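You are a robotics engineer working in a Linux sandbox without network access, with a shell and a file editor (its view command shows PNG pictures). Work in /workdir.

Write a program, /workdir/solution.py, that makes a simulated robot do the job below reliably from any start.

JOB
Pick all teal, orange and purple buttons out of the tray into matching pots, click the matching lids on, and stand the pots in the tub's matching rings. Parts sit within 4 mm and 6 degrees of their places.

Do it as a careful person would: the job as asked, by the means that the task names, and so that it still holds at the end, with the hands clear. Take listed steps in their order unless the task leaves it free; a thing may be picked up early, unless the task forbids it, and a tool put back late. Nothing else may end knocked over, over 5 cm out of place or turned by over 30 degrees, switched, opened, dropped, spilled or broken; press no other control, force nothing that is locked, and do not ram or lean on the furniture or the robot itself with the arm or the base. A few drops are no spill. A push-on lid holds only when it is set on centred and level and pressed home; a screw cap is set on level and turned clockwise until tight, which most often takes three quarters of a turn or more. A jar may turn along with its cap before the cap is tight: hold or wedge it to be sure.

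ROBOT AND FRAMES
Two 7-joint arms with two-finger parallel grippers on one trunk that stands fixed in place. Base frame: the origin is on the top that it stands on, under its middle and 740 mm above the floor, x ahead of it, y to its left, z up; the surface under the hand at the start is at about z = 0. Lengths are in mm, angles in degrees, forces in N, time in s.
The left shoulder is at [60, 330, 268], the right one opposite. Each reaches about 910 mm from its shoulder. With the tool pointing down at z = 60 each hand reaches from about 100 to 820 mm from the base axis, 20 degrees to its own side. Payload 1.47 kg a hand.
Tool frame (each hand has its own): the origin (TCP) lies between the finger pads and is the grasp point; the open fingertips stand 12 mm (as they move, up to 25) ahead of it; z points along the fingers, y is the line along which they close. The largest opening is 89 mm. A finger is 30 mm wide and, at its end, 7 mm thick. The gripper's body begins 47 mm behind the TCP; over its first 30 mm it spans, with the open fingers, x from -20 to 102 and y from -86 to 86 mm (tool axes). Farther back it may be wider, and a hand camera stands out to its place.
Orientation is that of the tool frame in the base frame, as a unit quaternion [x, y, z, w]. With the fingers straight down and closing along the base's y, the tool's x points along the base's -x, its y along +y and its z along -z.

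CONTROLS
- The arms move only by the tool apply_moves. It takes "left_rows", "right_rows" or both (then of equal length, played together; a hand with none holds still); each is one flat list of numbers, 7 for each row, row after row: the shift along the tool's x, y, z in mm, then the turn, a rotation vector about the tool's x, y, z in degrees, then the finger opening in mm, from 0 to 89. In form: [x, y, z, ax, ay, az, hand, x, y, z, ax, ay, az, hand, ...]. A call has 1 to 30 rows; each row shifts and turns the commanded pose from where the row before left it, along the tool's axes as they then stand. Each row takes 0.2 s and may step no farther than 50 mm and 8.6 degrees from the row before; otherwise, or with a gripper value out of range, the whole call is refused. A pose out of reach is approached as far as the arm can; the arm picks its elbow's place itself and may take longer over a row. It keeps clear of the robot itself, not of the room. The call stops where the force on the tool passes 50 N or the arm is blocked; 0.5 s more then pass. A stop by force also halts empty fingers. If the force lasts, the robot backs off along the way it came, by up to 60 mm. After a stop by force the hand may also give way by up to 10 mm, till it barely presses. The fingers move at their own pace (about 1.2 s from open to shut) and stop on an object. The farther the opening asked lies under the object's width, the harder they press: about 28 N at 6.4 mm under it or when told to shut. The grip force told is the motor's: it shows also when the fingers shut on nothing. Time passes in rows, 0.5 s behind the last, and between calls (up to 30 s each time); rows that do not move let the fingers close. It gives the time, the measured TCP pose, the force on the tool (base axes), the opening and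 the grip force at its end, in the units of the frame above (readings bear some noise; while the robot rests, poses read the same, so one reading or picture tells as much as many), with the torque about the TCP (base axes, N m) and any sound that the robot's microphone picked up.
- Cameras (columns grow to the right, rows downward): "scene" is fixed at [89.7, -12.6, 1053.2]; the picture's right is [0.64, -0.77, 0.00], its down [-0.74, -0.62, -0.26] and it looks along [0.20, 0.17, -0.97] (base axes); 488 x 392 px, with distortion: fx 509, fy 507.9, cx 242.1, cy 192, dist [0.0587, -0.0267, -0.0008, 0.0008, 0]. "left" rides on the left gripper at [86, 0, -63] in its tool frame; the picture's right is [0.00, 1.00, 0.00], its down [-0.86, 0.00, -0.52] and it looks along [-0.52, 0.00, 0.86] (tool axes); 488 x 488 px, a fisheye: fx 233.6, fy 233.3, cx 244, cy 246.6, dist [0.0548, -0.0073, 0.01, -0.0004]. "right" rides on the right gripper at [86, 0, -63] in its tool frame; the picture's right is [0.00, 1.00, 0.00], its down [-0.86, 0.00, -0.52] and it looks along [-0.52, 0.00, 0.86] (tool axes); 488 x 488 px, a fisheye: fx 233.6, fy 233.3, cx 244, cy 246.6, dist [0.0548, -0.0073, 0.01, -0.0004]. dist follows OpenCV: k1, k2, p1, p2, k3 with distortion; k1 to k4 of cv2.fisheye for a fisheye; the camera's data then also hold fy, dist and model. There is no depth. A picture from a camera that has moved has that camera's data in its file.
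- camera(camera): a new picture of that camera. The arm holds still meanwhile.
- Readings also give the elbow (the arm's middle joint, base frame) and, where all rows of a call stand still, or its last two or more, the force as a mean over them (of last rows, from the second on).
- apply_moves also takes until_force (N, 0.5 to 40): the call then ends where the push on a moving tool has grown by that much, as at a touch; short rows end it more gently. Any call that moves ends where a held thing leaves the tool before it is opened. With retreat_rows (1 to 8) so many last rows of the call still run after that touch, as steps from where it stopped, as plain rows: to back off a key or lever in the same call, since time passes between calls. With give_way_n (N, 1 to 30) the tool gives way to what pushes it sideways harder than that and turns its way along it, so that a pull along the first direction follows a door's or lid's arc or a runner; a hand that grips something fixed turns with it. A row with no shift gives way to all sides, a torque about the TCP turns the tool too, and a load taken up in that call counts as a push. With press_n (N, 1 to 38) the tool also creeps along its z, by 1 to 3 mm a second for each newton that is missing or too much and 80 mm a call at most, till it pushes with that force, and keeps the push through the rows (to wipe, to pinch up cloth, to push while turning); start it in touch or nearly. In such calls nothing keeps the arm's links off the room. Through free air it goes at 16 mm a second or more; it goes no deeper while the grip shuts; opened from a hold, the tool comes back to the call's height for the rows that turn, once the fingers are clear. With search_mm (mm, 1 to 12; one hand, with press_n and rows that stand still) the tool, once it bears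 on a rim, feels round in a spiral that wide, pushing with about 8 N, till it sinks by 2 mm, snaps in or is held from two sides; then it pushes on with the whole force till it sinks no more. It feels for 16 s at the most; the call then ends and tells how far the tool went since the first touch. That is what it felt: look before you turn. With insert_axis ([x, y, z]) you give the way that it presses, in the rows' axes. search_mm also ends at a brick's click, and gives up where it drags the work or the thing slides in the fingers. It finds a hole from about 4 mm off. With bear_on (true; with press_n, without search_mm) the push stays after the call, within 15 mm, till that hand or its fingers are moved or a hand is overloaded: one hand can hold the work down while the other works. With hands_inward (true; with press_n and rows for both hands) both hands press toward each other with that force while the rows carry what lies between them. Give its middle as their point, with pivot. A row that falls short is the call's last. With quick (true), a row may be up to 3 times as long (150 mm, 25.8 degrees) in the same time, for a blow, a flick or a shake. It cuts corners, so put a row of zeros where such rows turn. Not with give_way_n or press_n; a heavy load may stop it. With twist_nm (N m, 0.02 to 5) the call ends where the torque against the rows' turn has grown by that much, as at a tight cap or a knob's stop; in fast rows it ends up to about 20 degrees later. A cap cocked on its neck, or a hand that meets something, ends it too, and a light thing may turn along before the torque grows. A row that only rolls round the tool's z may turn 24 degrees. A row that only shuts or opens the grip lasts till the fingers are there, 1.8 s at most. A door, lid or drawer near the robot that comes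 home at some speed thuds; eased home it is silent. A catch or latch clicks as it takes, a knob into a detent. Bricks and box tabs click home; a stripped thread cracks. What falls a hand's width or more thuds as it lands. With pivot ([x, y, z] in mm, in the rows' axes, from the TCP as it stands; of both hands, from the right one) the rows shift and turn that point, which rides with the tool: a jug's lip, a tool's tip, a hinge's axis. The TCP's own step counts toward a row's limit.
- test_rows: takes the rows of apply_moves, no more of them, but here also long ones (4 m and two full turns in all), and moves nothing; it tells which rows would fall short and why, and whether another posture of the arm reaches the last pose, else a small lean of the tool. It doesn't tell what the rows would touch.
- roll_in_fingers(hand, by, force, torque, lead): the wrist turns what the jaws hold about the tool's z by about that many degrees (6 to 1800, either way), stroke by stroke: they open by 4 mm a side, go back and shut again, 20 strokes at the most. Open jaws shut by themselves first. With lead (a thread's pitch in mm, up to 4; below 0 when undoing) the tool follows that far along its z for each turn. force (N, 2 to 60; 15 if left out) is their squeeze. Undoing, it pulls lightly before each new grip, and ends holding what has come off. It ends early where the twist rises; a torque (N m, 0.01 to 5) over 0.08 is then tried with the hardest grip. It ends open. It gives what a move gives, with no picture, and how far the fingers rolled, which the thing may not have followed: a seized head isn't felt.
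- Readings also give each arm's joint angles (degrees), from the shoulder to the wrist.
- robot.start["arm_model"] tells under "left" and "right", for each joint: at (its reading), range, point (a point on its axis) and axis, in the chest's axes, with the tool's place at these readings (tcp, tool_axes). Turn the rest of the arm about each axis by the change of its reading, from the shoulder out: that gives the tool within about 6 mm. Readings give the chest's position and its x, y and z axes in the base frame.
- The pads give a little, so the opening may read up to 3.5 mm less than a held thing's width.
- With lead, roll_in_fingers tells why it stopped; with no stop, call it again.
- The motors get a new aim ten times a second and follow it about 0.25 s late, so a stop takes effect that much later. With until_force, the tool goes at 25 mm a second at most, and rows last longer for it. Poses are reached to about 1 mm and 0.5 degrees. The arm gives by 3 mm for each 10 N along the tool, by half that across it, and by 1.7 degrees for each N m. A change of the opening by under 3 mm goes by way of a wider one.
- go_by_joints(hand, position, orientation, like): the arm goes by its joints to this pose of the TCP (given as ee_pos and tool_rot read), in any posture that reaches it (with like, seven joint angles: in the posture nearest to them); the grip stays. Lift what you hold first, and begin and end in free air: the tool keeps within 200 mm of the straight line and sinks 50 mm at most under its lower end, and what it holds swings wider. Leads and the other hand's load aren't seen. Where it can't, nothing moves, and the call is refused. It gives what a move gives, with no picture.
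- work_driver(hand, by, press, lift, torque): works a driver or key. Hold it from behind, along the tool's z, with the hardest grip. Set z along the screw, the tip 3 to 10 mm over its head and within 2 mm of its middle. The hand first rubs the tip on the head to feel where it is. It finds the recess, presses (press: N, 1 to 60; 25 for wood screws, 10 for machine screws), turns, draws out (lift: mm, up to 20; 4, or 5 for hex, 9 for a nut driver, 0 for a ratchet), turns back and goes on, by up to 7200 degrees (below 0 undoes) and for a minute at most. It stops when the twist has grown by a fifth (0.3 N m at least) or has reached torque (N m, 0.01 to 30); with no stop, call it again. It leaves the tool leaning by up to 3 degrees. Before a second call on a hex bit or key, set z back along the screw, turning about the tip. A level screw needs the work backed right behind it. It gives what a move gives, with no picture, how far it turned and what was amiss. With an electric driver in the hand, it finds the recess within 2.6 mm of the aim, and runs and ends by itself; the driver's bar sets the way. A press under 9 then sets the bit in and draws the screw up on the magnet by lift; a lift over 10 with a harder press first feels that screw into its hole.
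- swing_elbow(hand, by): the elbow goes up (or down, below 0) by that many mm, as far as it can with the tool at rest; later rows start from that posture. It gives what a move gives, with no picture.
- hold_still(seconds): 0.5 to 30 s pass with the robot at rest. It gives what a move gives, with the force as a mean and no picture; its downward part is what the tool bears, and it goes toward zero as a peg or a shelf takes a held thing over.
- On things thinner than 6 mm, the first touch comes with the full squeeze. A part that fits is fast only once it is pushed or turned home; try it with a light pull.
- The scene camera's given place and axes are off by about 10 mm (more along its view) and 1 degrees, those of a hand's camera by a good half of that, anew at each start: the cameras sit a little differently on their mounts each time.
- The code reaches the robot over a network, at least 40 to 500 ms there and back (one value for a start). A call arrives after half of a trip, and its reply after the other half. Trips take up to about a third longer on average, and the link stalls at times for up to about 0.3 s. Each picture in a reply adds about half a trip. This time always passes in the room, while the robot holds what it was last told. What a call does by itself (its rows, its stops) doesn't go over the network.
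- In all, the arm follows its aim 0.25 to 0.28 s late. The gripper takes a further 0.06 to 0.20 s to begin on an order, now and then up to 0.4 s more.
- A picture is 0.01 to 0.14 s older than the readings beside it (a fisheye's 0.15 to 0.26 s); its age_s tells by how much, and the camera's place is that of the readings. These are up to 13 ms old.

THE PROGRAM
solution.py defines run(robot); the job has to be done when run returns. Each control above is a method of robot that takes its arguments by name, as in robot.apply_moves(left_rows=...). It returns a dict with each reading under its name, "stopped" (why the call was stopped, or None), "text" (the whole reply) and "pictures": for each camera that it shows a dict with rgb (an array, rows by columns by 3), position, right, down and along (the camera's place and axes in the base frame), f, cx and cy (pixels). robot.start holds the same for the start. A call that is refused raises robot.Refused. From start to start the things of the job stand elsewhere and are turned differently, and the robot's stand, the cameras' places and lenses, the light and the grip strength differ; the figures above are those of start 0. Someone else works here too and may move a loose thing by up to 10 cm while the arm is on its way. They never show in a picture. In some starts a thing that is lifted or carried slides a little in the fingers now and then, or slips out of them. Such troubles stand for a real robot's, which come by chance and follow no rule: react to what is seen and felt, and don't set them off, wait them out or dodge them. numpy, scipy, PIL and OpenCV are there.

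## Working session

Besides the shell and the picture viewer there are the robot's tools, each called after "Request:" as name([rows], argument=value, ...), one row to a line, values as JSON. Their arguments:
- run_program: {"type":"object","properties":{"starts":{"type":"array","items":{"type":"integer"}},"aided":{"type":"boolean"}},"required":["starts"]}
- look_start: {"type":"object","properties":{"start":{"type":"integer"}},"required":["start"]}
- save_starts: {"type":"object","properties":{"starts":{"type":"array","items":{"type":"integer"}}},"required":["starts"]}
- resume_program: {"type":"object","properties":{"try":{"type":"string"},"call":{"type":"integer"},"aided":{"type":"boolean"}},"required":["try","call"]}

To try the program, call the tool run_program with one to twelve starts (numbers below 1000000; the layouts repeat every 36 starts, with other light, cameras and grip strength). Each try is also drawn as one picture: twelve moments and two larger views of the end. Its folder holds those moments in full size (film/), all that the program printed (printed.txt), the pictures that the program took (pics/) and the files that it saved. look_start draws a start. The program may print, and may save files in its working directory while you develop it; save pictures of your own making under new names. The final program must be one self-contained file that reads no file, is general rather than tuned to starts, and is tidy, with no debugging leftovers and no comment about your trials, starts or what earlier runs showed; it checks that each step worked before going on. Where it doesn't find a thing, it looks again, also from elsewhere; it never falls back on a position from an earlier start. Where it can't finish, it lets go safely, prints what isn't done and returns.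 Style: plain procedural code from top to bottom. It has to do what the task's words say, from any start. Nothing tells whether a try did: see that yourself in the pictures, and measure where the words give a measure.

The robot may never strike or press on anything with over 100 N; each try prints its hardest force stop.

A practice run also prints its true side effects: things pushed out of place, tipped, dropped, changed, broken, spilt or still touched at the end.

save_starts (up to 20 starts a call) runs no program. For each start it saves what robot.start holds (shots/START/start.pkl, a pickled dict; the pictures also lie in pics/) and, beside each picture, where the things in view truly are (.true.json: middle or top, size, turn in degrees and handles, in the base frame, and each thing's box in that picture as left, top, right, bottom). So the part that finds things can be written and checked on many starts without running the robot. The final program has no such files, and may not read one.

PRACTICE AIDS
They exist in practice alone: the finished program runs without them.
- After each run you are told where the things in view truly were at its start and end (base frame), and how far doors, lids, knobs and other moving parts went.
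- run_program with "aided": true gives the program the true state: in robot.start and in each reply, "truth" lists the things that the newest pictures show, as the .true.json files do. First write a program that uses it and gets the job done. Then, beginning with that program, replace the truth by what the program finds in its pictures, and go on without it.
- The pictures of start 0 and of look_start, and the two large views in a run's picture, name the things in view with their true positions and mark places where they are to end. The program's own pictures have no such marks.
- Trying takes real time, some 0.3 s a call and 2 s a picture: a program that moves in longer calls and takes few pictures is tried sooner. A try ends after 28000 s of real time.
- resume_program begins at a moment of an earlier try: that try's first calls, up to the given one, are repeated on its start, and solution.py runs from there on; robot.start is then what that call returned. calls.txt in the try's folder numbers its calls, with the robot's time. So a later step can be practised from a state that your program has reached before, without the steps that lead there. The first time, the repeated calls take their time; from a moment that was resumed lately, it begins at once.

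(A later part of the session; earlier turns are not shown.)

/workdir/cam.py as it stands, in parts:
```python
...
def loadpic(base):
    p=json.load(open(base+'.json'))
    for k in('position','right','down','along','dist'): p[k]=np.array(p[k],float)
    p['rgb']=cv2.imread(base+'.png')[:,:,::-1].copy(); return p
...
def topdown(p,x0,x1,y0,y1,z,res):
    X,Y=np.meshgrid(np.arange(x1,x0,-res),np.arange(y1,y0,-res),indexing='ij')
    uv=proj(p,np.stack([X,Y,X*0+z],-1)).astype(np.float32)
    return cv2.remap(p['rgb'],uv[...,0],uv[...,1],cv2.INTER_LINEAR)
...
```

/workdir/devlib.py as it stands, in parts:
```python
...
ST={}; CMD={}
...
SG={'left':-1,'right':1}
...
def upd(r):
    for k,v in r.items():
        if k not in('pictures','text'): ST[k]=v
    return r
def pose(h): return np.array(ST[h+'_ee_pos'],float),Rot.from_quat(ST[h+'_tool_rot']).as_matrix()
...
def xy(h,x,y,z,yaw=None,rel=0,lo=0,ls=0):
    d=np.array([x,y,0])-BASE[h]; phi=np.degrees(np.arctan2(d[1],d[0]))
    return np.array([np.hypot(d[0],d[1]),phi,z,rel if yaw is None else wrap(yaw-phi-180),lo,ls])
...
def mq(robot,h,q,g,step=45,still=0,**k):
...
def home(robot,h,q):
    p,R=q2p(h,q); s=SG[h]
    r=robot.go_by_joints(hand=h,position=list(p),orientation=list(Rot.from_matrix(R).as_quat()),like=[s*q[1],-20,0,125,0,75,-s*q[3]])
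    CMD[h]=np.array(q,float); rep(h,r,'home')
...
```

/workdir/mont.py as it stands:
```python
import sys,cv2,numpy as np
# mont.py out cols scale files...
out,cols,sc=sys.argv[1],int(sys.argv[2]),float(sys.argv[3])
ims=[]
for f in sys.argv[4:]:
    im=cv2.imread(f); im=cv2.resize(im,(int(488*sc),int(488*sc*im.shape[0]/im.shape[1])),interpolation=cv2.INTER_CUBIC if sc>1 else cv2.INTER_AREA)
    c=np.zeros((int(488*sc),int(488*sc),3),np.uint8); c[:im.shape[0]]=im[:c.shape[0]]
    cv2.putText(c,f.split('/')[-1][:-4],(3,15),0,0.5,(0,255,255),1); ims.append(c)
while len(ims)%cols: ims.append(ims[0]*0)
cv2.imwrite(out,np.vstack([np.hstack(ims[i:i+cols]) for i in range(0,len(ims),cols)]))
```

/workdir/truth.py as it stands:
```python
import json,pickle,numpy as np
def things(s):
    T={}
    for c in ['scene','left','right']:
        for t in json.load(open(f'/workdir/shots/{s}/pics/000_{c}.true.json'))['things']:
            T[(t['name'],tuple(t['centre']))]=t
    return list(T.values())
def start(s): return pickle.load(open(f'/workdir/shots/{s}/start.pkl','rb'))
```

```bash
cd /workdir; grep -v "stopped in row" runs/006_start0/printed.txt | cut -c1-200 | head -n -12; python3 mont.py tmp/a.png 4 1 $(ls runs/006_start0/pics/*.png | grep -v 000_)
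```

```text
home l [389 450 300] err [0.  0.1 0. ] [-0.1  0.   0. ] w 88.8 Fz 0.3 t 1.3 [-21, -25, 1, 129, 0, 75, 129] [-13, 303, 555]
  hold l [389 450 300] err [0.  0.2 0. ] [-0.1  0.   0. ] w 88.8 Fz 0.1 t 3.0 [-21, -25, 1, 129, 0, 75, 129] [-13, 303, 555]
home r [ 436 -193  300] err [-0.3  0.1 -0.1] [0.  0.1 0.1] w 88.8 Fz 0.3 t 4.7 [22, -15, -2, 120, 0, 74, -129] [35, -343, 564]
  hold r [ 436 -193  300] err [-0.2  0.2 -0.3] [0.1 0.1 0. ] w 88.8 Fz -0.1 t 6.3 [22, -15, -2, 120, 0, 74, -129] [33, -339, 563]
mq l [363 155 200] err [-1.   0.7 -0.7] [ 0.3 -0.2  0.3] w 88.8 Fz 0.5 t 11.9 [24, -21, 4, 143, 1, 58, -1] [5, 351, 558]
  hold l [363 155 200] err [-0.7  0.9 -0.4] [ 0.2 -0.1  0. ] w 88.8 Fz 1.0 t 13.6 [24, -21, 4, 143, 1, 58, -1] [5, 351, 558]
mq r [ 360 -330  200] err [ 0.   1.7 -0.4] [ 0.1 -0.  -0.2] w 88.8 Fz 0.2 t 18.3 [-8, -32, 7, 151, 4, 61, -4] [-50, -305, 540]
  hold r [ 360 -330  200] err [ 0.4  1.9 -0.2] [ 0.2 -0.  -0.2] w 88.8 Fz -1.2 t 20.0 [-8, -32, 7, 151, 4, 61, -4] [-50, -305, 540]
L in z 25 lean 0 0 [(-150, 180), (-90, 180), (-45, 180), (0, 180), (45, 180), (90, 180), (150, 200)]
L in z 25 lean -10 0 [(-150, 140), (-90, 150), (-45, 140), (0, 140), (45, 140), (90, 150), (150, 150)]
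L in z 25 lean -20 0 [(-150, 120), (-90, 140), (-45, 120), (0, 100), (45, 130), (90, 140), (150, 130)]
L in z 25 lean -30 0 [(-150, 120), (-90, 140), (-45, 120), (0, 90), (45, 130), (90, 140), (150, 110)]
L in z 25 lean 0 25 [(-150, 140), (-90, 170), (-45, 160), (0, 160), (45, 150), (90, 170), (150, 260)]
L in z 25 lean -15 20 [(-150, 120), (-90, 140), (-45, 120), (0, 100), (45, 130), (90, 150), (150, 190)]
L in z 130 lean 0 0 [(-150, 150), (-90, 160), (-45, 120), (0, 150), (45, 120), (90, 160), (150, 150)]
L in z 130 lean -10 0 [(-150, 130), (-90, 140), (-45, 110), (0, 100), (45, 120), (90, 140), (150, 130)]
L in z 130 lean -20 0 [(-150, 120), (-90, 130), (-45, 110), (0, 90), (45, 120), (90, 130), (150, 120)]
L in z 130 lean -30 0 [(-150, 100), (-90, 130), (-45, 110), (0, 80), (45, 120), (90, 130), (150, 100)]
L in z 130 lean 0 25 [(-150, 120), (-90, 150), (-45, 120), (0, 120), (45, 130), (90, 150), (150, 180)]
L in z 130 lean -15 20 [(-150, 100), (-90, 130), (-45, 110), (0, 90), (45, 120), (90, 130), (150, 140)]
mq l [163 612 300] err [ 0.6 -0.1  0.8] [-0.  -0.2  0.1] w 88.8 Fz -0.3 t 41.4 [-28, -42, -29, 135, -19, 83, 20] [-93, 277, 516]
  hold l [163 612 300] err [1.6 0.6 0.9] [-0.  -0.2  0.1] w 88.8 Fz 0.8 t 43.1 [-28, -42, -29, 135, -19, 83, 20] [-95, 277, 515]
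R out z 25 lean 0 (array([720,  55]), 'the arm is stretched')
R out z 25 lean 15 (array([780,  55]), 'the arm is stretched')
R out z 25 lean 30 (array([830,  55]), 'the arm is stretched')
R out z 130 lean 0 (array([710,  55]), 'the arm is stretched')
R out z 130 lean 15 (array([780,  55]), 'the arm is stretched')
R out z 130 lean 30 (array([840,  55]), 'the arm is stretched')
R round z 25 580 0 [(-150, [190, 235]), (-90, [190, 235]), (0, [190, 235]), (90, [190, 235]), (150, [200, 232])]
R round z 25 660 0 [(-150, [219, 310]), (-90, [208, 313]), (0, [230, 307]), (90, [241, 304]), (150, [208, 313])]
R round z 25 700 0 [(-150, [229, 349]), (-90, [217, 352]), (0, [229, 349]), (90, [241, 346]), (150, [217, 352])]
R round z 25 580 20 [(-150, [120, 246]), (-90, [150, 242]), (0, [140, 244]), (90, [140, 244]), (150, [180, 237])]
R round z 25 660 20 [(-150, [208, 313]), (-90, [208, 313]), (0, [230, 307]), (90, [241, 304]), (150, [219, 310])]
R round z 25 760 25 [(-150, [230, 410]), (-90, [218, 413]), (0, [205, 416]), (90, [218, 413]), (150, [230, 410])]
R round z 130 580 0 [(-150, [200, 232]), (-90, [210, 230]), (0, [200, 232]), (90, [229, 224]), (150, [200, 232])]
R round z 130 660 0 [(-150, [197, 315]), (-90, [197, 315]), (0, [219, 310]), (90, [230, 307]), (150, [208, 313])]
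R round z 130 700 0 [(-150, [217, 352]), (-90, [181, 359]), (0, [205, 354]), (90, [229, 349]), (150, [205, 354])]
R round z 130 580 20 [(-150, [200, 232]), (-90, [200, 232]), (0, [190, 235]), (90, [229, 224]), (150, [190, 235])]
R round z 130 660 20 [(-150, [208, 313]), (-90, [208, 313]), (0, [219, 310]), (90, [230, 307]), (150, [208, 313])]
R round z 130 760 25 [(-150, [218, 413]), (-90, [205, 416]), (0, [191, 418]), (90, [218, 413]), (150, [218, 413])]
R pole z 25 290 [(-90, [70, -40]), (0, [110, -44]), (90, [120, -46])]
R pole z 25 335 [(-90, [71, 4]), (0, [118, 0]), (90, [129, -2])]
R pole z 25 380 [(-90, [73, 49]), (0, [99, 47]), (90, [73, 49])]
R pole z 25 420 [(-90, [60, 90]), (0, [-12, 83]), (90, [60, 90])]
R pole z 130 290 [(-90, [39, -40]), (0, [9, -44]), (90, [39, -40])]
R pole z 130 335 [(-90, [48, 4]), (0, [83, 4]), (90, [106, 1])]
R pole z 130 380 [(-90, [33, 49]), (0, [20, 47]), (90, [33, 49])]
R pole z 130 420 [(-90, [1, 85]), (0, [1, 85]), (90, [1, 85])]
R pole z 250 290 [(-90, [9, -44]), (0, [9, -44]), (90, [9, -44])]
R pole z 250 335 [(-90, [13, 1]), (0, [60, 5]), (90, [71, 4])]
R pole z 250 380 [(-90, [-5, 44]), (0, [7, 46]), (90, [-5, 44])]
R pole z 250 420 [(-90, [-12, 83]), (0, [103, 87]), (90, [-12, 83])]
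mq r [ 355 -278   50] err [-1.2 -1.1 -3. ] [-0.1 -0.   0. ] w 88.8 Fz 0.3 t 65.4 [-2, -10, 14, 163, 5, 26, -3] [57, -322, 565]
  hold r [ 355 -278   50] err [-1.2 -0.8 -3.1] [-0.   0.2  0.1] w 88.8 Fz 0.2 t 67.1 [-2, -10, 13, 163, 5, 26, -4] [57, -322, 565]
mq r [ 357 -278   50] err [-0.9 -0.5 -1.9] [-0.   0.2  0.1] w 88.8 Fz 0.2 t 68.2 [-2, -10, 14, 163, 5, 26, -3] [59, -318, 565]
mq r [ 355 -278   35] err [-1.2  0.8 -1.8] [-0.   0.2  0.1] w 88.8 Fz 0.5 t 70.2 [-3, -7, 14, 163, 4, 22, -2] [75, -319, 564]
mq r [ 355 -278    5] err [ 0.2 -0.1  7.4] [-0.   0.2  0.1] w 88.8 Fz 0.5 t 74.5 [-4, -1, 14, 163, 1, 17, 0] [105, -320, 562]
[ 355.6 -278.    12.4]
  hold r [ 356 -278   12] err [-0.7 -0.6 -0.1] [-0.   0.2  0.1] w 88.8 Fz 0.2 t 76.2 [-4, -1, 14, 163, 1, 17, 0] [105, -319, 563]
mq r [ 355 -278   35] err [ 0.4 -1.2 -0.5] [-0.   0.2  0.1] w 60.1 Fz -0.1 t 78.2 [-3, -7, 14, 163, 4, 23, -3] [73, -318, 562]
mq r [ 355 -278    5] err [-0.2  0.2 16.2] [-0.   0.2  0.1] w 60.1 Fz 0.7 t 81.3 [-3, -3, 14, 163, 2, 19, -1] [91, -319, 564]
[ 355.2 -277.7   21.2]
  hold r [ 355 -278   21] err [0. 0. 0.] [-0.   0.2  0.2] w 60.1 Fz 0.2 t 83.0 [-3, -3, 14, 163, 2, 19, -1] [94, -317, 563]
mq r [ 355 -278   35] err [-1.4  0.3  0.3] [-0.   0.2  0.1] w 32.2 Fz 0.2 t 84.9 [-3, -7, 14, 163, 4, 23, -3] [69, -318, 566]
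mq r [ 355 -278    5] err [-0.1 -1.4 20.1] [-0.   0.2  0.1] w 32.2 Fz -0.1 t 87.6 [-3, -4, 14, 163, 3, 20, -2] [89, -319, 563]
[ 355.3 -279.3   25.1]
  hold r [ 355 -279   25] err [ 0.8  0.6 -0.4] [-0.   0.2 -0.1] w 32.2 Fz 0.9 t 89.3 [-3, -4, 14, 163, 3, 20, -2] [89, -319, 563]
mq r [ 355 -278   35] err [ 0.1  1.7 -0.6] [-0.   0.2 -0.4] w 19.0 Fz 0.2 t 91.2 [-3, -7, 14, 163, 4, 23, -3] [72, -317, 565]
mq r [ 355 -278    5] err [ 0.7  1.8 20.1] [-0.   0.2 -0.4] w 19.0 Fz 0.3 t 93.7 [-3, -4, 14, 163, 3, 20, -2] [86, -318, 563]
[ 356.1 -276.1   25.1]
  hold r [ 356 -276   25] err [0.1 0.1 0.1] [-0.   0.2 -0.1] w 19.0 Fz 0.5 t 95.4 [-3, -4, 14, 163, 3, 20, -2] [86, -318, 563]
mq r [ 355 -278   35] err [0.2 0.3 0.7] [-0.   0.2  0.1] w 0.0 Fz -0.3 t 97.3 [-3, -7, 14, 163, 4, 23, -3] [72, -315, 564]
mq r [ 355 -278    5] err [-0.4  0.  19.5] [-0.   0.2  0.1] w 0.0 Fz 0.7 t 100.0 [-3, -4, 14, 163, 3, 20, -2] [88, -318, 562]
```

View /workdir/tmp/a.png

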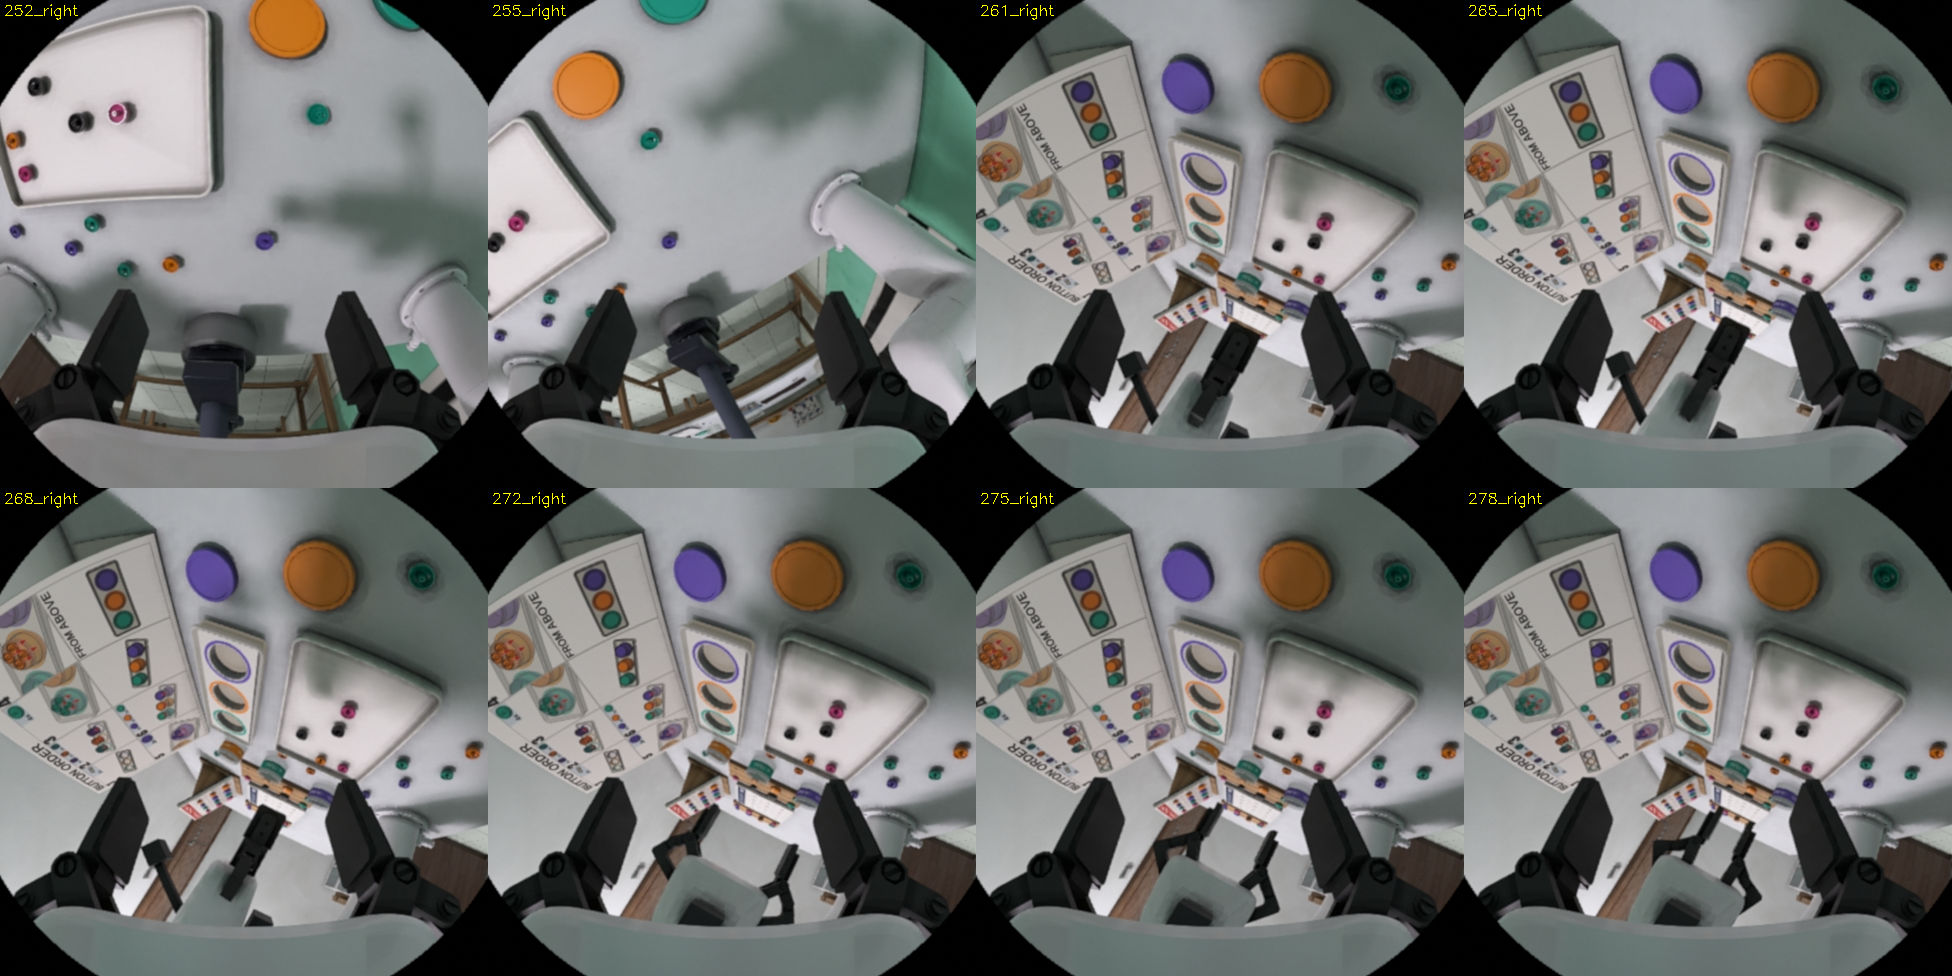

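```bash
cd /workdir; cat devlib.py > solution.py; cat >> solution.py <<'E'
VIEWS={'right':[(420,-230,230,-20),(400,20,230,0),(330,-60,170,95),(280,-20,230,160),(300,-250,230,190)],
'left':[(420,380,230,-25),(330,430,200,-100),(300,300,230,180),(270,60,230,150),(330,170,170,75),(420,130,230,20)]}
PARK={'left':[300,70,330,0,0,0],'right':[300,-5,400,0,0,0]}
def run(robot):
    upd(robot.start)
    for h in('left','right'):
        p,R=pose(h); q=xy(h,*p,yaw=0); q[3]=abs(q[3])*np.sign(-SG[h]*ST[h+'_joint angles'][6]); CMD[h]=q
        q=q.copy(); q[0]=min(q[0],360); q[2]=330; mq(robot,h,q,89)
    for h in('left','right'):
        q=CMD[h].copy(); q[3]=np.sign(q[3])*90; home(robot,h,q)
    mq(robot,'left',PARK['left'],89)
    for h in('right','left'):
        for x,y,z,yaw in VIEWS[h]:
            mq(robot,h,xy(h,x,y,z,yaw=yaw),89,still=1); robot.camera(camera=h)
        mq(robot,h,PARK[h],89)
    robot.camera(camera='scene')
E
```

```text
(no output)
```

Request:
run_program(starts=[0,2,18,24])

```text
start 0: the program ran to its end; ended at 60 s after 47 calls; force stops 0; side effects: none; picture: runs/007_start0/film.png
truly, at the start (base frame, mm): order tub middle [453.0, 138.0, 12.0], turned -94.0 degrees; teal button pot middle [362.0, 322.0, 21.0], turned 1.0 degrees; teal coat button middle [527.0, 433.0, 7.0], turned 89.0 degrees; teal coat button middle [284.0, -91.0, 7.0], turned 112.0 degrees; teal coat button middle [182.0, 132.0, 7.0], turned -171.0 degrees; teal coat button middle [121.0, 108.0, 7.0], turned 119.0 degrees; orange button pot middle [461.0, 324.0, 21.0], turned -89.0 degrees; orange coat button middle [287.0, 213.0, 11.0], turned 65.0 degrees; orange coat button middle [292.0, 277.0, 7.0], turned 124.0 degrees; orange coat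 button middle [353.0, 263.0, 7.0], turned -101.0 degrees; orange coat button middle [131.0, 48.0, 7.0], turned -24.0 degrees; purple button pot middle [245.0, 345.0, 21.0], turned -68.0 degrees; purple coat button middle [150.0, 176.0, 7.0], turned 168.0 degrees; purple coat button middle [175.0, 272.0, 7.0], turned -152.0 degrees; purple coat button middle [161.0, -53.0, 7.0], turned 8.0 degrees; teal snap lid middle [405.0, -165.0, 5.0], turned 141.0 degrees
truly, at the end (base frame, mm): order tub middle [453.0, 138.0, 12.0], turned -94.0 degrees; teal button pot middle [362.0, 322.0, 21.0], turned 1.0 degrees; teal coat button middle [527.0, 433.0, 7.0], turned 89.0 degrees; teal coat button middle [284.0, -91.0, 7.0], turned 112.0 degrees; teal coat button middle [182.0, 132.0, 7.0], turned -171.0 degrees; teal coat button middle [121.0, 108.0, 7.0], turned 119.0 degrees; orange button pot middle [461.0, 324.0, 21.0], turned -89.0 degrees; orange coat button middle [287.0, 213.0, 11.0], turned 65.0 degrees; orange coat button middle [292.0, 277.0, 7.0], turned 124.0 degrees; orange coat button middle [353.0, 263.0, 7.0], turned -101.0 degrees; orange coat button middle [131.0, 48.0, 7.0], turned -24.0 degrees; purple button pot middle [245.0, 345.0, 21.0], turned -68.0 degrees; purple coat button middle [150.0, 176.0, 7.0], turned 168.0 degrees; purple coat button middle [175.0, 272.0, 7.0], turned -152.0 degrees; purple coat button middle [161.0, -53.0, 7.0], turned 8.0 degrees; teal snap lid middle [405.0, -165.0, 5.0], turned 141.0 degrees
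mq l [389 477 330] err [0.7 1.4 1. ] [ 0.  0. -0.] w 88.8 Fz -0.5 t 1.0 [-42, -23, 14, 122, 5, 80, 150] [16, 270, 555]
mq r [ 368 -144  330] err [ 0.1 -0.8 -0.4] [-0.1 -0.1  0. ] w 88.8 Fz -0.4 t 3.1 [0, -26, 24, 122, 10, 81, -159] [-27, -307, 550]
home l [389 477 330] err [ 0.6  0.2 -0.5] [0. 0. 0.] w 88.8 Fz 0.3 t 5.2 [-24, -23, 0, 122, 0, 80, 89] [0, 303, 557]
home r [ 368 -144  330] err [-0.3 -0.2  0. ] [0.1 0.1 0.1] w 88.8 Fz -0.1 t 7.5 [30, -23, 0, 122, 0, 80, -89] [5, -364, 557]
mq l [163 612 330] err [ 1.  -0.9 -1.3] [ 0.1 -0.2 -0. ] w 88.8 Fz -0.4 t 10.6 [-28, -41, -27, 130, -18, 87, 20] [-91, 274, 519]
mq r [ 420 -230  230] err [-1.2 -0.3 -1.4] [-0.3  0.1  0.1] w 88.8 Fz 0.1 t 12.7 [31, -19, -15, 135, -5, 63, -139] [23, -368, 561]
mq r [400  20 230] err [-0.1 -0.9 -0.2] [ 0.1 -0.2 -0.2] w 88.8 Fz 0.1 t 15.7 [45, 3, 0, 112, 0, 63, -134] [108, -278, 558]
mq r [330 -60 170] err [ 0.6  0.6 -1.1] [ 0.1 -0.1 -0.3] w 88.8 Fz -0.1 t 24.6 [35, -12, 9, 140, 2, 51, 127] [43, -329, 566]
mq r [280 -20 230] err [ 0.8  0.4 -0.9] [ 0.2 -0.2 -0.1] w 88.8 Fz 0.6 t 27.9 [48, -17, 5, 134, 2, 62, 72] [32, -352, 560]
mq r [ 300 -250  230] err [ 1.6 -5.  -1.4] [-0.   0.2 -0.1] w 88.8 Fz -0.3 t 30.4 [38, -48, -17, 153, -13, 73, 20] [-73, -457, 500]
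mq r [ 359 -356  400] err [ 1.1 -0.3  2.9] [ 0.   0.  -0.2] w 88.8 Fz 0.2 t 32.7 [33, -36, -23, 116, -14, 97, 16] [-41, -419, 530]
mq l [420 380 230] err [0.8 1.  0.7] [0.2 0.1 0.1] w 88.8 Fz 0.5 t 36.8 [-28, -21, 18, 136, 7, 64, 140] [13, 287, 560]
mq l [330 430 200] err [ 0.1  1.5 -0.1] [-0.2  0.  -0.1] w 88.8 Fz 0.5 t 40.2 [-16, -35, -3, 153, -2, 62, 61] [-61, 296, 538]
mq l [300 300 230] err [-1.2  1.3  2.2] [ 0.2  0.1 -0. ] w 88.8 Fz -0.6 t 43.6 [11, -49, -3, 155, -3, 73, 9] [-123, 370, 497]
mq l [270  60 230] err [-3.1  0.2  1.7] [ 0.1 -0.1  0. ] w 88.8 Fz 0.3 t 46.4 [31, -26, 18, 140, 8, 65, 14] [-23, 365, 553]
mq l [330 170 170] err [-0.4  0.9 -0.7] [-0.   0.3 -0. ] w 88.8 Fz -0.6 t 49.8 [37, -27, -6, 152, -3, 54, -71] [-5, 388, 549]
mq l [420 130 230] err [-0.3  0.6  0.5] [ 0.  -0.1  0.2] w 88.8 Fz -0.7 t 52.6 [46, -11, -16, 128, -3, 62, -128] [63, 350, 567]
mq l [163 612 330] err [-2.5  1.  -0.4] [-0.2  0.  -0. ] w 88.8 Fz -1.0 t 59.7 [-31, -40, -26, 130, -17, 86, 18] [-84, 269, 521]

start 2: the program ran to its end; ended at 71 s after 48 calls; force stops 0; side effects: none; picture: runs/007_start2/film.png
truly, at the start (base frame, mm): order tub middle [455.0, -97.0, 12.0], turned -92.0 degrees; teal button pot middle [354.0, 93.0, 21.0], turned 5.0 degrees; teal coat button middle [160.0, -91.0, 7.0], turned -80.0 degrees; teal coat button middle [420.0, -371.0, 7.0], turned 150.0 degrees; teal coat button middle [164.0, -3.0, 7.0], turned -111.0 degrees; teal coat button middle [373.0, -297.0, 7.0], turned -94.0 degrees; orange button pot middle [458.0, 139.0, 21.0], turned -16.0 degrees; orange coat button middle [278.0, 58.0, 7.0], turned -132.0 degrees; orange coat button middle [306.0, -302.0, 7.0], turned 174.0 degrees; orange coat button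 middle [344.0, -256.0, 7.0], turned -122.0 degrees; orange coat button middle [284.0, -257.0, 7.0], turned -71.0 degrees; purple button pot middle [263.0, 137.0, 21.0], turned 84.0 degrees; purple coat button middle [132.0, 82.0, 7.0], turned -30.0 degrees; purple coat button middle [229.0, -71.0, 11.0], turned 17.0 degrees; purple coat button middle [201.0, 135.0, 7.0], turned 63.0 degrees; teal snap lid middle [202.0, -343.0, 5.0], turned -87.0 degrees
truly, at the end (base frame, mm): order tub middle [455.0, -97.0, 12.0], turned -92.0 degrees; teal button pot middle [354.0, 93.0, 21.0], turned 5.0 degrees; teal coat button middle [160.0, -91.0, 7.0], turned -80.0 degrees; teal coat button middle [420.0, -371.0, 7.0], turned 150.0 degrees; teal coat button middle [164.0, -3.0, 7.0], turned -111.0 degrees; teal coat button middle [373.0, -297.0, 7.0], turned -94.0 degrees; orange button pot middle [458.0, 139.0, 21.0], turned -16.0 degrees; orange coat button middle [278.0, 58.0, 7.0], turned -132.0 degrees; orange coat button middle [306.0, -302.0, 7.0], turned 174.0 degrees; orange coat button middle [344.0, -256.0, 7.0], turned -122.0 degrees; orange coat button middle [284.0, -257.0, 7.0], turned -71.0 degrees; purple button pot middle [263.0, 137.0, 21.0], turned 84.0 degrees; purple coat button middle [132.0, 82.0, 7.0], turned -30.0 degrees; purple coat button middle [229.0, -71.0, 11.0], turned 17.0 degrees; purple coat button middle [201.0, 135.0, 7.0], turned 63.0 degrees; teal snap lid middle [202.0, -343.0, 5.0], turned -87.0 degrees
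mq l [337 100 330] err [-1.2 -1.1 -1. ] [ 0.2 -0.2 -0. ] w 89.0 Fz -0.7 t 1.3 [35, -23, 3, 123, 1, 79, -141] [2, 364, 559]
mq r [ 228 -648  330] err [ 2.3  3.2 -0.3] [ 0.2 -0.1  0. ] w 89.3 Fz -0.5 t 2.7 [-102, -29, 31, 122, 15, 82, 103] [109, -235, 546]
home l [337 100 330] err [-0.3 -0.2  0.3] [ 0.1 -0.2 -0.1] w 89.0 Fz -0.2 t 4.6 [39, -23, 0, 122, 0, 80, -90] [8, 372, 558]
home r [ 228 -648  330] err [-0.3 -0.1 -0.2] [-0.1 -0.1 -0.1] w 89.3 Fz -0.3 t 6.4 [-61, -23, 0, 122, 0, 80, 90] [25, -271, 557]
mq l [163 612 330] err [ 1.9  0.3 -0.9] [-0.1 -0.3 -0.2] w 89.0 Fz -0.2 t 12.4 [-33, -39, -25, 130, -15, 86, 17] [-76, 264, 522]
mq r [ 420 -230  230] err [-0.2  0.3  0.7] [0.1 0.1 0.3] w 89.3 Fz 0.3 t 22.4 [14, -18, 1, 135, 0, 63, -144] [13, -337, 564]
mq r [400  20 230] err [-1.1 -2.1 -1. ] [-0.  -0.2 -0. ] w 89.3 Fz 0.0 t 25.5 [28, 3, 17, 113, -1, 63, -133] [110, -287, 558]
mq r [330 -60 170] err [ 0.5  0.7 -1.5] [-0.   0.2  0.1] w 89.3 Fz -0.3 t 34.6 [16, -13, 27, 140, 7, 52, 123] [32, -314, 563]
mq r [280 -20 230] err [1.1 0.2 0.9] [-0.2  0.  -0.1] w 89.3 Fz -0.3 t 37.9 [28, -18, 23, 133, 8, 63, 67] [10, -332, 561]
mq r [ 300 -250  230] err [-2.2 -1.9 -1.2] [ 0.  -0.1 -0.1] w 89.3 Fz -0.9 t 40.6 [24, -46, -5, 154, -3, 72, 12] [-96, -406, 506]
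mq r [ 359 -356  400] err [ 3.9  0.  -0. ] [0.  0.3 0. ] w 89.3 Fz 1.0 t 43.1 [15, -33, -13, 117, -7, 94, 8] [-48, -371, 538]
mq l [420 380 230] err [-0.7  0.6 -2.9] [ 0.   0.  -0.3] w 89.0 Fz -0.9 t 46.5 [-32, -22, 22, 137, 9, 63, 139] [12, 277, 558]
mq l [330 430 200] err [ 0.9 -0.1 -1.5] [-0.2 -0.1 -0. ] w 89.0 Fz 0.5 t 50.0 [-21, -35, 0, 153, 0, 61, 59] [-58, 285, 537]
mq l [300 300 230] err [ 0.3 -1.2  0.5] [ 0.1 -0.1 -0.1] w 89.0 Fz 1.0 t 53.6 [7, -48, 0, 155, 0, 73, 7] [-119, 356, 501]
mq l [270  60 230] err [-0.1  0.7  1.6] [-0.3 -0.1  0. ] w 89.0 Fz 0.6 t 56.5 [27, -27, 21, 140, 11, 65, 12] [-29, 355, 553]
mq l [330 170 170] err [-0.8  0.7  0.5] [-0.1  0.2 -0. ] w 89.0 Fz -0.8 t 60.0 [33, -27, -3, 152, -1, 54, -73] [-10, 382, 551]
mq l [420 130 230] err [ 1.8 -0.8 -0.2] [-0.   0.1  0.1] w 89.0 Fz 0.1 t 63.0 [41, -10, -12, 127, -2, 62, -129] [63, 340, 565]
mq l [163 612 330] err [-0.4  0.1 -1.6] [ 0.1  0.1 -0. ] w 89.0 Fz 0.2 t 70.1 [-35, -39, -24, 131, -15, 86, 17] [-73, 262, 523]

start 18: the program ran to its end; ended at 57 s after 47 calls; force stops 0; side effects: none; picture: runs/007_start18/film.png
truly, at the start (base frame, mm): order tub middle [445.0, 220.0, 12.0], turned -90.0 degrees; teal button pot middle [568.0, 514.0, 21.0], turned -120.0 degrees; teal coat button middle [318.0, 23.0, 7.0], turned 177.0 degrees; teal coat button middle [429.0, -102.0, 7.0], turned 150.0 degrees; teal coat button middle [289.0, 439.0, 7.0], turned -157.0 degrees; teal coat button middle [250.0, 175.0, 11.0], turned 105.0 degrees; orange button pot middle [425.0, 405.0, 21.0], turned 84.0 degrees; orange coat button middle [376.0, 18.0, 7.0], turned -153.0 degrees; orange coat button middle [354.0, 403.0, 7.0], turned 40.0 degrees; orange coat button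 middle [193.0, 232.0, 7.0], turned -17.0 degrees; orange coat button middle [534.0, -50.0, 7.0], turned 87.0 degrees; purple button pot middle [110.0, 157.0, 21.0], turned -101.0 degrees; purple coat button middle [299.0, 378.0, 7.0], turned -37.0 degrees; purple coat button middle [350.0, 151.0, 11.0], turned -100.0 degrees; purple coat button middle [353.0, 215.0, 11.0], turned -77.0 degrees; teal snap lid middle [144.0, 56.0, 5.0], turned -93.0 degrees
truly, at the end (base frame, mm): order tub middle [445.0, 220.0, 12.0], turned -90.0 degrees; teal button pot middle [568.0, 514.0, 21.0], turned -120.0 degrees; teal coat button middle [318.0, 23.0, 7.0], turned 177.0 degrees; teal coat button middle [429.0, -102.0, 7.0], turned 150.0 degrees; teal coat button middle [289.0, 439.0, 7.0], turned -157.0 degrees; teal coat button middle [250.0, 175.0, 11.0], turned 105.0 degrees; orange button pot middle [425.0, 405.0, 21.0], turned 84.0 degrees; orange coat button middle [376.0, 18.0, 7.0], turned -153.0 degrees; orange coat button middle [354.0, 403.0, 7.0], turned 40.0 degrees; orange coat button middle [193.0, 232.0, 7.0], turned -17.0 degrees; orange coat button middle [534.0, -50.0, 7.0], turned 87.0 degrees; purple button pot middle [110.0, 157.0, 21.0], turned -101.0 degrees; purple coat button middle [299.0, 378.0, 7.0], turned -37.0 degrees; purple coat button middle [350.0, 151.0, 11.0], turned -100.0 degrees; purple coat button middle [353.0, 215.0, 11.0], turned -77.0 degrees; teal snap lid middle [144.0, 56.0, 5.0], turned -93.0 degrees
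, 1, 133, 0, 52, 141] [77, -313, 563]
     ['hardest press of base, trunk or arm so far: 59 N', 'stops so far: 1']
mq r [280 -20 230] err [42.9 23.6 -1.4] [-0.6 -0.1 13.7] w 88.9 Fz 0.7 t 27.1 [54, -7, -2, 125, 0, 63, 85] [67, -321, 563]
     ['hardest press of base, trunk or arm so far: 59 N', 'stops so far: 1']
mq r [ 300 -250  230] err [ 30.4 138.   -3.5] [-0.6 -0.3 30. ] w 88.9 Fz 0.6 t 29.6 [44, -23, -5, 139, -2, 64, 61] [13, -380, 557]
     ['the right forearm leant on something, up to 90 N', 'hardest press of base, trunk or arm so far: 59 N', 'stops so far: 2', 'stopped in row 5 (right hand): the arm was blocked (forearm on something outside); the commanded pose is now the measured one']
mq r [ 359 -356  400] err [ -32.5  234.9 -166.3] [-0.7 -0.1 16.3] w 88.9 Fz 0.2 t 31.8 [38, -25, 0, 140, 0, 65, 59] [-5, -379, 558]
     ['the right forearm leant on something, up to 52 N', 'hardest press of base, trunk or arm so far: 59 N', 'stops so far: 3', 'stopped in row 2 (right hand): the arm was blocked (forearm on something outside); the commanded pose is now the measured one']
mq l [420 380 230] err [0.3 0.2 0.7] [ 0.3  0.3 -0.2] w 89.3 Fz 1.0 t 34.9 [-34, -22, 23, 136, 9, 64, 138] [16, 277, 560]
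     ['hardest press of base, trunk or arm so far: 59 N', 'stops so far: 3']
mq l [330 430 200] err [ 0.1 -0.7 -0.2] [ 0.1 -0.2 -0. ] w 89.3 Fz 0.4 t 38.1 [-22, -35, 1, 153, 1, 62, 58] [-53, 281, 536]
     ['hardest press of base, trunk or arm so far: 59 N', 'stops so far: 3']
mq l [300 300 230] err [-0.8 -0.2  0.6] [-0.1 -0.2  0.1] w 89.3 Fz 0.5 t 41.2 [6, -48, 0, 155, 0, 73, 6] [-124, 347, 498]
     ['hardest press of base, trunk or arm so far: 59 N', 'stops so far: 3']
mq l [270  60 230] err [0.6 0.3 1.7] [-0.1 -0.1 -0.1] w 89.3 Fz 1.5 t 43.9 [26, -27, 22, 140, 11, 65, 12] [-31, 352, 552]
     ['hardest press of base, trunk or arm so far: 59 N', 'stops so far: 3']
mq l [330 170 170] err [-1.   0.3 -0.4] [-0.1  0.3 -0. ] w 89.3 Fz 0.3 t 47.0 [32, -27, -2, 152, 0, 54, -73] [-13, 380, 550]
     ['hardest press of base, trunk or arm so far: 59 N', 'stops so far: 3']
mq l [420 130 230] err [-0.8  0.3  1.4] [0.1 0.4 0.2] w 89.3 Fz 0.6 t 49.5 [40, -11, -11, 128, -2, 63, -129] [63, 342, 563]
     ['hardest press of base, trunk or arm so far: 59 N', 'stops so far: 3']
mq l [163 612 330] err [-1.1  1.2 -0.9] [ 0.2 -0.  -0.3] w 89.3 Fz 1.3 t 56.3 [-35, -39, -24, 130, -15, 86, 16] [-73, 259, 525]
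     ['hardest press of base, trunk or arm so far: 59 N', 'stops so far: 3']

start 24: the program ran to its end; ended at 68 s after 47 calls; force stops 0; side effects: none; picture: runs/007_start24/film.png
truly, at the start (base frame, mm): order tub middle [395.0, 220.0, 12.0], turned -90.0 degrees; teal button pot middle [317.0, 396.0, 21.0], turned 145.0 degrees; teal coat button middle [378.0, 65.0, 7.0], turned 155.0 degrees; teal coat button middle [175.0, 139.0, 11.0], turned -41.0 degrees; teal coat button middle [113.0, 179.0, 7.0], turned 78.0 degrees; teal coat button middle [245.0, 269.0, 11.0], turned 73.0 degrees; orange button pot middle [408.0, 453.0, 21.0], turned 91.0 degrees; orange coat button middle [307.0, 29.0, 7.0], turned -140.0 degrees; orange coat button middle [248.0, 388.0, 7.0], turned -124.0 degrees; orange coat button middle [102.0, 68.0, 7.0], turned -27.0 degrees; orange coat button middle [219.0, 435.0, 7.0], turned 144.0 degrees; purple button pot middle [141.0, 423.0, 21.0], turned -102.0 degrees; purple coat button middle [146.0, -22.0, 7.0], turned 127.0 degrees; purple coat button middle [438.0, 63.0, 7.0], turned -16.0 degrees; purple coat button middle [51.0, 215.0, 7.0], turned 43.0 degrees; teal snap lid middle [221.0, 40.0, 5.0], turned 94.0 degrees
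truly, at the end (base frame, mm): order tub middle [395.0, 220.0, 12.0], turned -90.0 degrees; teal button pot middle [317.0, 396.0, 21.0], turned 145.0 degrees; teal coat button middle [378.0, 65.0, 7.0], turned 155.0 degrees; teal coat button middle [175.0, 139.0, 11.0], turned -41.0 degrees; teal coat button middle [113.0, 179.0, 7.0], turned 78.0 degrees; teal coat button middle [245.0, 269.0, 11.0], turned 73.0 degrees; orange button pot middle [408.0, 453.0, 21.0], turned 91.0 degrees; orange coat button middle [307.0, 29.0, 7.0], turned -140.0 degrees; orange coat button middle [248.0, 388.0, 7.0], turned -124.0 degrees; orange coat button middle [102.0, 68.0, 7.0], turned -27.0 degrees; orange coat button middle [219.0, 435.0, 7.0], turned 144.0 degrees; purple button pot middle [141.0, 423.0, 21.0], turned -102.0 degrees; purple coat button middle [146.0, -22.0, 7.0], turned 127.0 degrees; purple coat button middle [438.0, 63.0, 7.0], turned -16.0 degrees; purple coat button middle [51.0, 215.0, 7.0], turned 43.0 degrees; teal snap lid middle [221.0, 40.0, 5.0], turned 94.0 degrees
2, 144] [78, -312, 565]
     ['hardest press of base, trunk or arm so far: 33 N', 'stops so far: 1']
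mq r [280 -20 230] err [50.8 26.9 -1. ] [-0.3 -0.4 16.9] w 88.9 Fz 0.3 t 30.0 [53, -6, -2, 124, 0, 63, 88] [71, -318, 564]
     ['hardest press of base, trunk or arm so far: 33 N', 'stops so far: 1']
mq r [ 300 -250  230] err [ 27.2 145.1  -2.3] [-0.3 -0.4 33.3] w 88.9 Fz 0.2 t 33.4 [46, -23, -5, 139, -2, 64, 65] [16, -382, 558]
     ['the right forearm leant on something, up to 68 N', 'hardest press of base, trunk or arm so far: 51 N', 'stops so far: 2', 'stopped in row 5 (right hand): the arm was blocked (forearm on something outside); the commanded pose is now the measured one']
mq r [ 359 -356  400] err [ -37.4  242.7 -166.8] [-0.5 -0.2 19.6] w 88.9 Fz 0.2 t 36.4 [39, -25, 0, 140, 0, 65, 64] [-3, -382, 553]
     ['the right forearm leant on something, up to 47 N', 'hardest press of base, trunk or arm so far: 51 N', 'stops so far: 3', 'stopped in row 2 (right hand): the arm was blocked (forearm on something outside); the commanded pose is now the measured one']
mq l [420 380 230] err [-1.1  2.5  2.2] [ 0.1 -0.  -0.2] w 88.7 Fz 0.3 t 40.0 [-23, -21, 13, 136, 5, 64, 141] [11, 294, 558]
     ['hardest press of base, trunk or arm so far: 51 N', 'stops so far: 3']
mq l [330 430 200] err [-0.5  0.5  0.3] [-0.2 -0.1 -0.2] w 88.7 Fz -0.7 t 44.0 [-12, -36, -7, 153, -4, 62, 63] [-66, 309, 535]
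     ['hardest press of base, trunk or arm so far: 51 N', 'stops so far: 3']
mq l [300 300 230] err [-0.1  2.   1.2] [0.  0.1 0.1] w 88.7 Fz -0.1 t 48.1 [15, -49, -7, 155, -5, 73, 12] [-118, 388, 503]
     ['hardest press of base, trunk or arm so far: 51 N', 'stops so far: 3']
mq l [270  60 230] err [-1.4 -0.2  3.7] [ 0.   0.1 -0.2] w 88.7 Fz 0.3 t 51.7 [36, -26, 14, 140, 6, 65, 16] [-16, 370, 552]
     ['hardest press of base, trunk or arm so far: 51 N', 'stops so far: 3']
mq l [330 170 170] err [-1.1  1.9  0.3] [-0.2  0.1 -0.3] w 88.7 Fz 0.9 t 55.7 [41, -27, -10, 152, -6, 55, -69] [0, 396, 549]
     ['hardest press of base, trunk or arm so far: 51 N', 'stops so far: 3']
mq l [420 130 230] err [-0.3  1.7 -0.2] [-0.1  0.1 -0.1] w 88.7 Fz -0.1 t 59.3 [51, -11, -20, 128, -4, 62, -127] [66, 351, 564]
     ['hardest press of base, trunk or arm so far: 51 N', 'stops so far: 3']
mq l [163 612 330] err [-1.5  2.  -0.2] [-0.2  0.1 -0. ] w 88.7 Fz 0.5 t 66.9 [-28, -41, -28, 130, -18, 87, 20] [-94, 275, 518]
     ['hardest press of base, trunk or arm so far: 51 N', 'stops so far: 3']
```

```bash
cd /workdir; for s in 18 24; do grep -v "^     \['hardest" runs/007_start$s/printed.txt | head -13 | cut -c1-170; done; ls runs/007_start18/film; python3 - <<'E'
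from cam import *
from truth import *
# right wall distance per start from green in right-hand picture
for s in range(36):
    tub=[t for t in things(s) if 'tub' in t['name']][0]['centre']
    p=loadpic(f'shots/{s}/pics/000_right'); im=topdown(p,380,640,-1000,-300,0,2).astype(float)
    g=(im[...,1]-im[...,0])/(im.sum(2)+30); f=(g>0.09).mean(0); i=np.where(f>0.3)[0]
    print((s,int(tub[1]),int(-300-2*i[0]) if len(i) else None),end=' ')
E
```

```text
mq l [366 519 330] err [-1.4 -0.7 -1. ] [ 0.  -0.1  0. ] w 89.3 Fz -0.6 t 0.9 [-56, -25, 19, 123, 8, 80, 140] [33, 253, 554]
mq r [315 -76 330] err [-0.6 -0.5  0.9] [-0.1 -0.1  0. ] w 88.9 Fz -0.2 t 2.9 [39, -23, 4, 122, 1, 80, -136] [3, -372, 559]
home l [366 519 330] err [-0.  -0.3  0.1] [ 0.  -0.2  0. ] w 89.3 Fz 1.3 t 4.7 [-34, -23, 2, 122, 1, 80, 88] [8, 289, 556]
home r [315 -76 330] err [-0.   0.   0.4] [-0.  -0.1  0.2] w 88.9 Fz 0.5 t 6.4 [45, -23, 0, 122, 0, 80, -89] [15, -376, 556]
mq l [163 612 330] err [-0.9  0.5  0.2] [-0.  -0.2 -0. ] w 89.3 Fz 0.7 t 8.9 [-35, -39, -24, 130, -15, 86, 16] [-73, 263, 524]
mq r [ 420 -230  230] err [-22.4  46.2  24.2] [0.5 0.4 6.1] w 88.9 Fz 0.1 t 11.9 [35, -20, -10, 132, -4, 68, -126] [23, -368, 560]
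     ['the right forearm leant on something, up to 59 N', 'hardest press of base, trunk or arm so far: 59 N', 'stops so far: 1', 'stopped in row 6 (right hand): the arm w
mq r [400  20 230] err [47.2 -6.5  0.1] [ 0.7  0.3 13.9] w 88.9 Fz -0.2 t 14.8 [43, 9, -1, 104, 0, 66, -124] [132, -262, 550]
mq r [330 -60 170] err [31.7 13.  -1.9] [-0.6  0.2 13.8] w 88.9 Fz 0.1 t 24.1 [41, -5, 1, 133, 0, 52, 141] [77, -313, 563]
mq r [280 -20 230] err [42.9 23.6 -1.4] [-0.6 -0.1 13.7] w 88.9 Fz 0.7 t 27.1 [54, -7, -2, 125, 0, 63, 85] [67, -321, 563]
mq r [ 300 -250  230] err [ 30.4 138.   -3.5] [-0.6 -0.3 30. ] w 88.9 Fz 0.6 t 29.6 [44, -23, -5, 139, -2, 64, 61] [13, -380, 557]
     ['the right forearm leant on something, up to 90 N', 'hardest press of base, trunk or arm so far: 59 N', 'stops so far: 2', 'stopped in row 5 (right hand): the arm w
mq r [ 359 -356  400] err [ -32.5  234.9 -166.3] [-0.7 -0.1 16.3] w 88.9 Fz 0.2 t 31.8 [38, -25, 0, 140, 0, 65, 59] [-5, -379, 558]
mq l [365 436 330] err [-0.5 -0.3  0. ] [-0.  -0.1 -0. ] w 88.7 Fz 0.0 t 1.3 [-48, -33, 21, 128, 11, 83, 148] [-4, 226, 539]
mq r [324 -86 330] err [-0.5  1.4 -0.3] [-0.1 -0.1 -0. ] w 88.9 Fz 0.1 t 3.9 [36, -23, 5, 122, 2, 80, -139] [2, -366, 558]
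home l [365 436 330] err [ 0.  -0.2 -0.2] [0.1 0.2 0.1] w 88.7 Fz -0.4 t 6.2 [-20, -30, 1, 128, 0, 82, 89] [-35, 293, 546]
home r [324 -86 330] err [-0.   0.4 -0.3] [-0.  -0.1 -0.1] w 88.9 Fz -0.5 t 8.3 [45, -23, -2, 122, 0, 80, -89] [13, -378, 559]
mq l [163 612 330] err [-1.2  1.9  0.7] [-0.3 -0.1 -0.2] w 88.7 Fz -0.2 t 11.0 [-24, -43, -31, 130, -20, 88, 22] [-105, 283, 513]
mq r [ 420 -230  230] err [-23.9  52.2  31. ] [0.3 0.6 8.5] w 88.9 Fz -0.5 t 13.1 [42, -20, -16, 131, -5, 69, -122] [26, -380, 557]
     ['the right forearm leant on something, up to 35 N', 'hardest press of base, trunk or arm so far: 33 N', 'stops so far: 1', 'stopped in row 5 (right hand): the arm w
mq r [400  20 230] err [ 57.9 -10.5  -1.5] [ 0.1  0.7 17.4] w 88.9 Fz 0.5 t 16.0 [48, 10, -9, 103, 2, 66, -123] [134, -255, 544]
mq r [330 -60 170] err [36.2 14.3  0.1] [-0.7  0.  17. ] w 88.9 Fz 0.0 t 25.9 [48, -5, -5, 132, 0, 52, 144] [78, -312, 565]
mq r [280 -20 230] err [50.8 26.9 -1. ] [-0.3 -0.4 16.9] w 88.9 Fz 0.3 t 30.0 [53, -6, -2, 124, 0, 63, 88] [71, -318, 564]
mq r [ 300 -250  230] err [ 27.2 145.1  -2.3] [-0.3 -0.4 33.3] w 88.9 Fz 0.2 t 33.4 [46, -23, -5, 139, -2, 64, 65] [16, -382, 558]
     ['the right forearm leant on something, up to 68 N', 'hardest press of base, trunk or arm so far: 51 N', 'stops so far: 2', 'stopped in row 5 (right hand): the arm w
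mq r [ 359 -356  400] err [ -37.4  242.7 -166.8] [-0.5 -0.2 19.6] w 88.9 Fz 0.2 t 36.4 [39, -25, 0, 140, 0, 65, 64] [-3, -382, 553]
00_0s.png
01_6s.png
02_12s.png
03_22s.png
04_27s.png
05_35s.png
06_35s.png
07_41s.png
08_47s.png
09_56s.png
10_56s.png
11_57s.png
(0, 138, -598) (1, 120, -614) (2, -97, -798) (3, 132, -578) (4, 140, -604) (5, 122, -596) (6, 120, -612) (7, 36, -694) (8, 131, None) (9, 120, -594) (10, 138, -598) (11, 5, -690) (12, 207, -502) (13, 120, None) (14, 131, -602) (15, 109, -586) (16, 120, -580) (17, 94, -596) (18, 220, None) (19, 130, -588) (20, 120, -600) (21, 132, -608) (22, 170, None) (23, 120, -588) (24, 220, -494) (25, 120, -606) (26, 120, -600) (27, 162, -538) (28, 120, -576) (29, 109, -586) (30, 120, -564) (31, 124, -602) (32, 1, -708) (33, 81, -656) (34, 135, -574) (35, 127, -590) 
```

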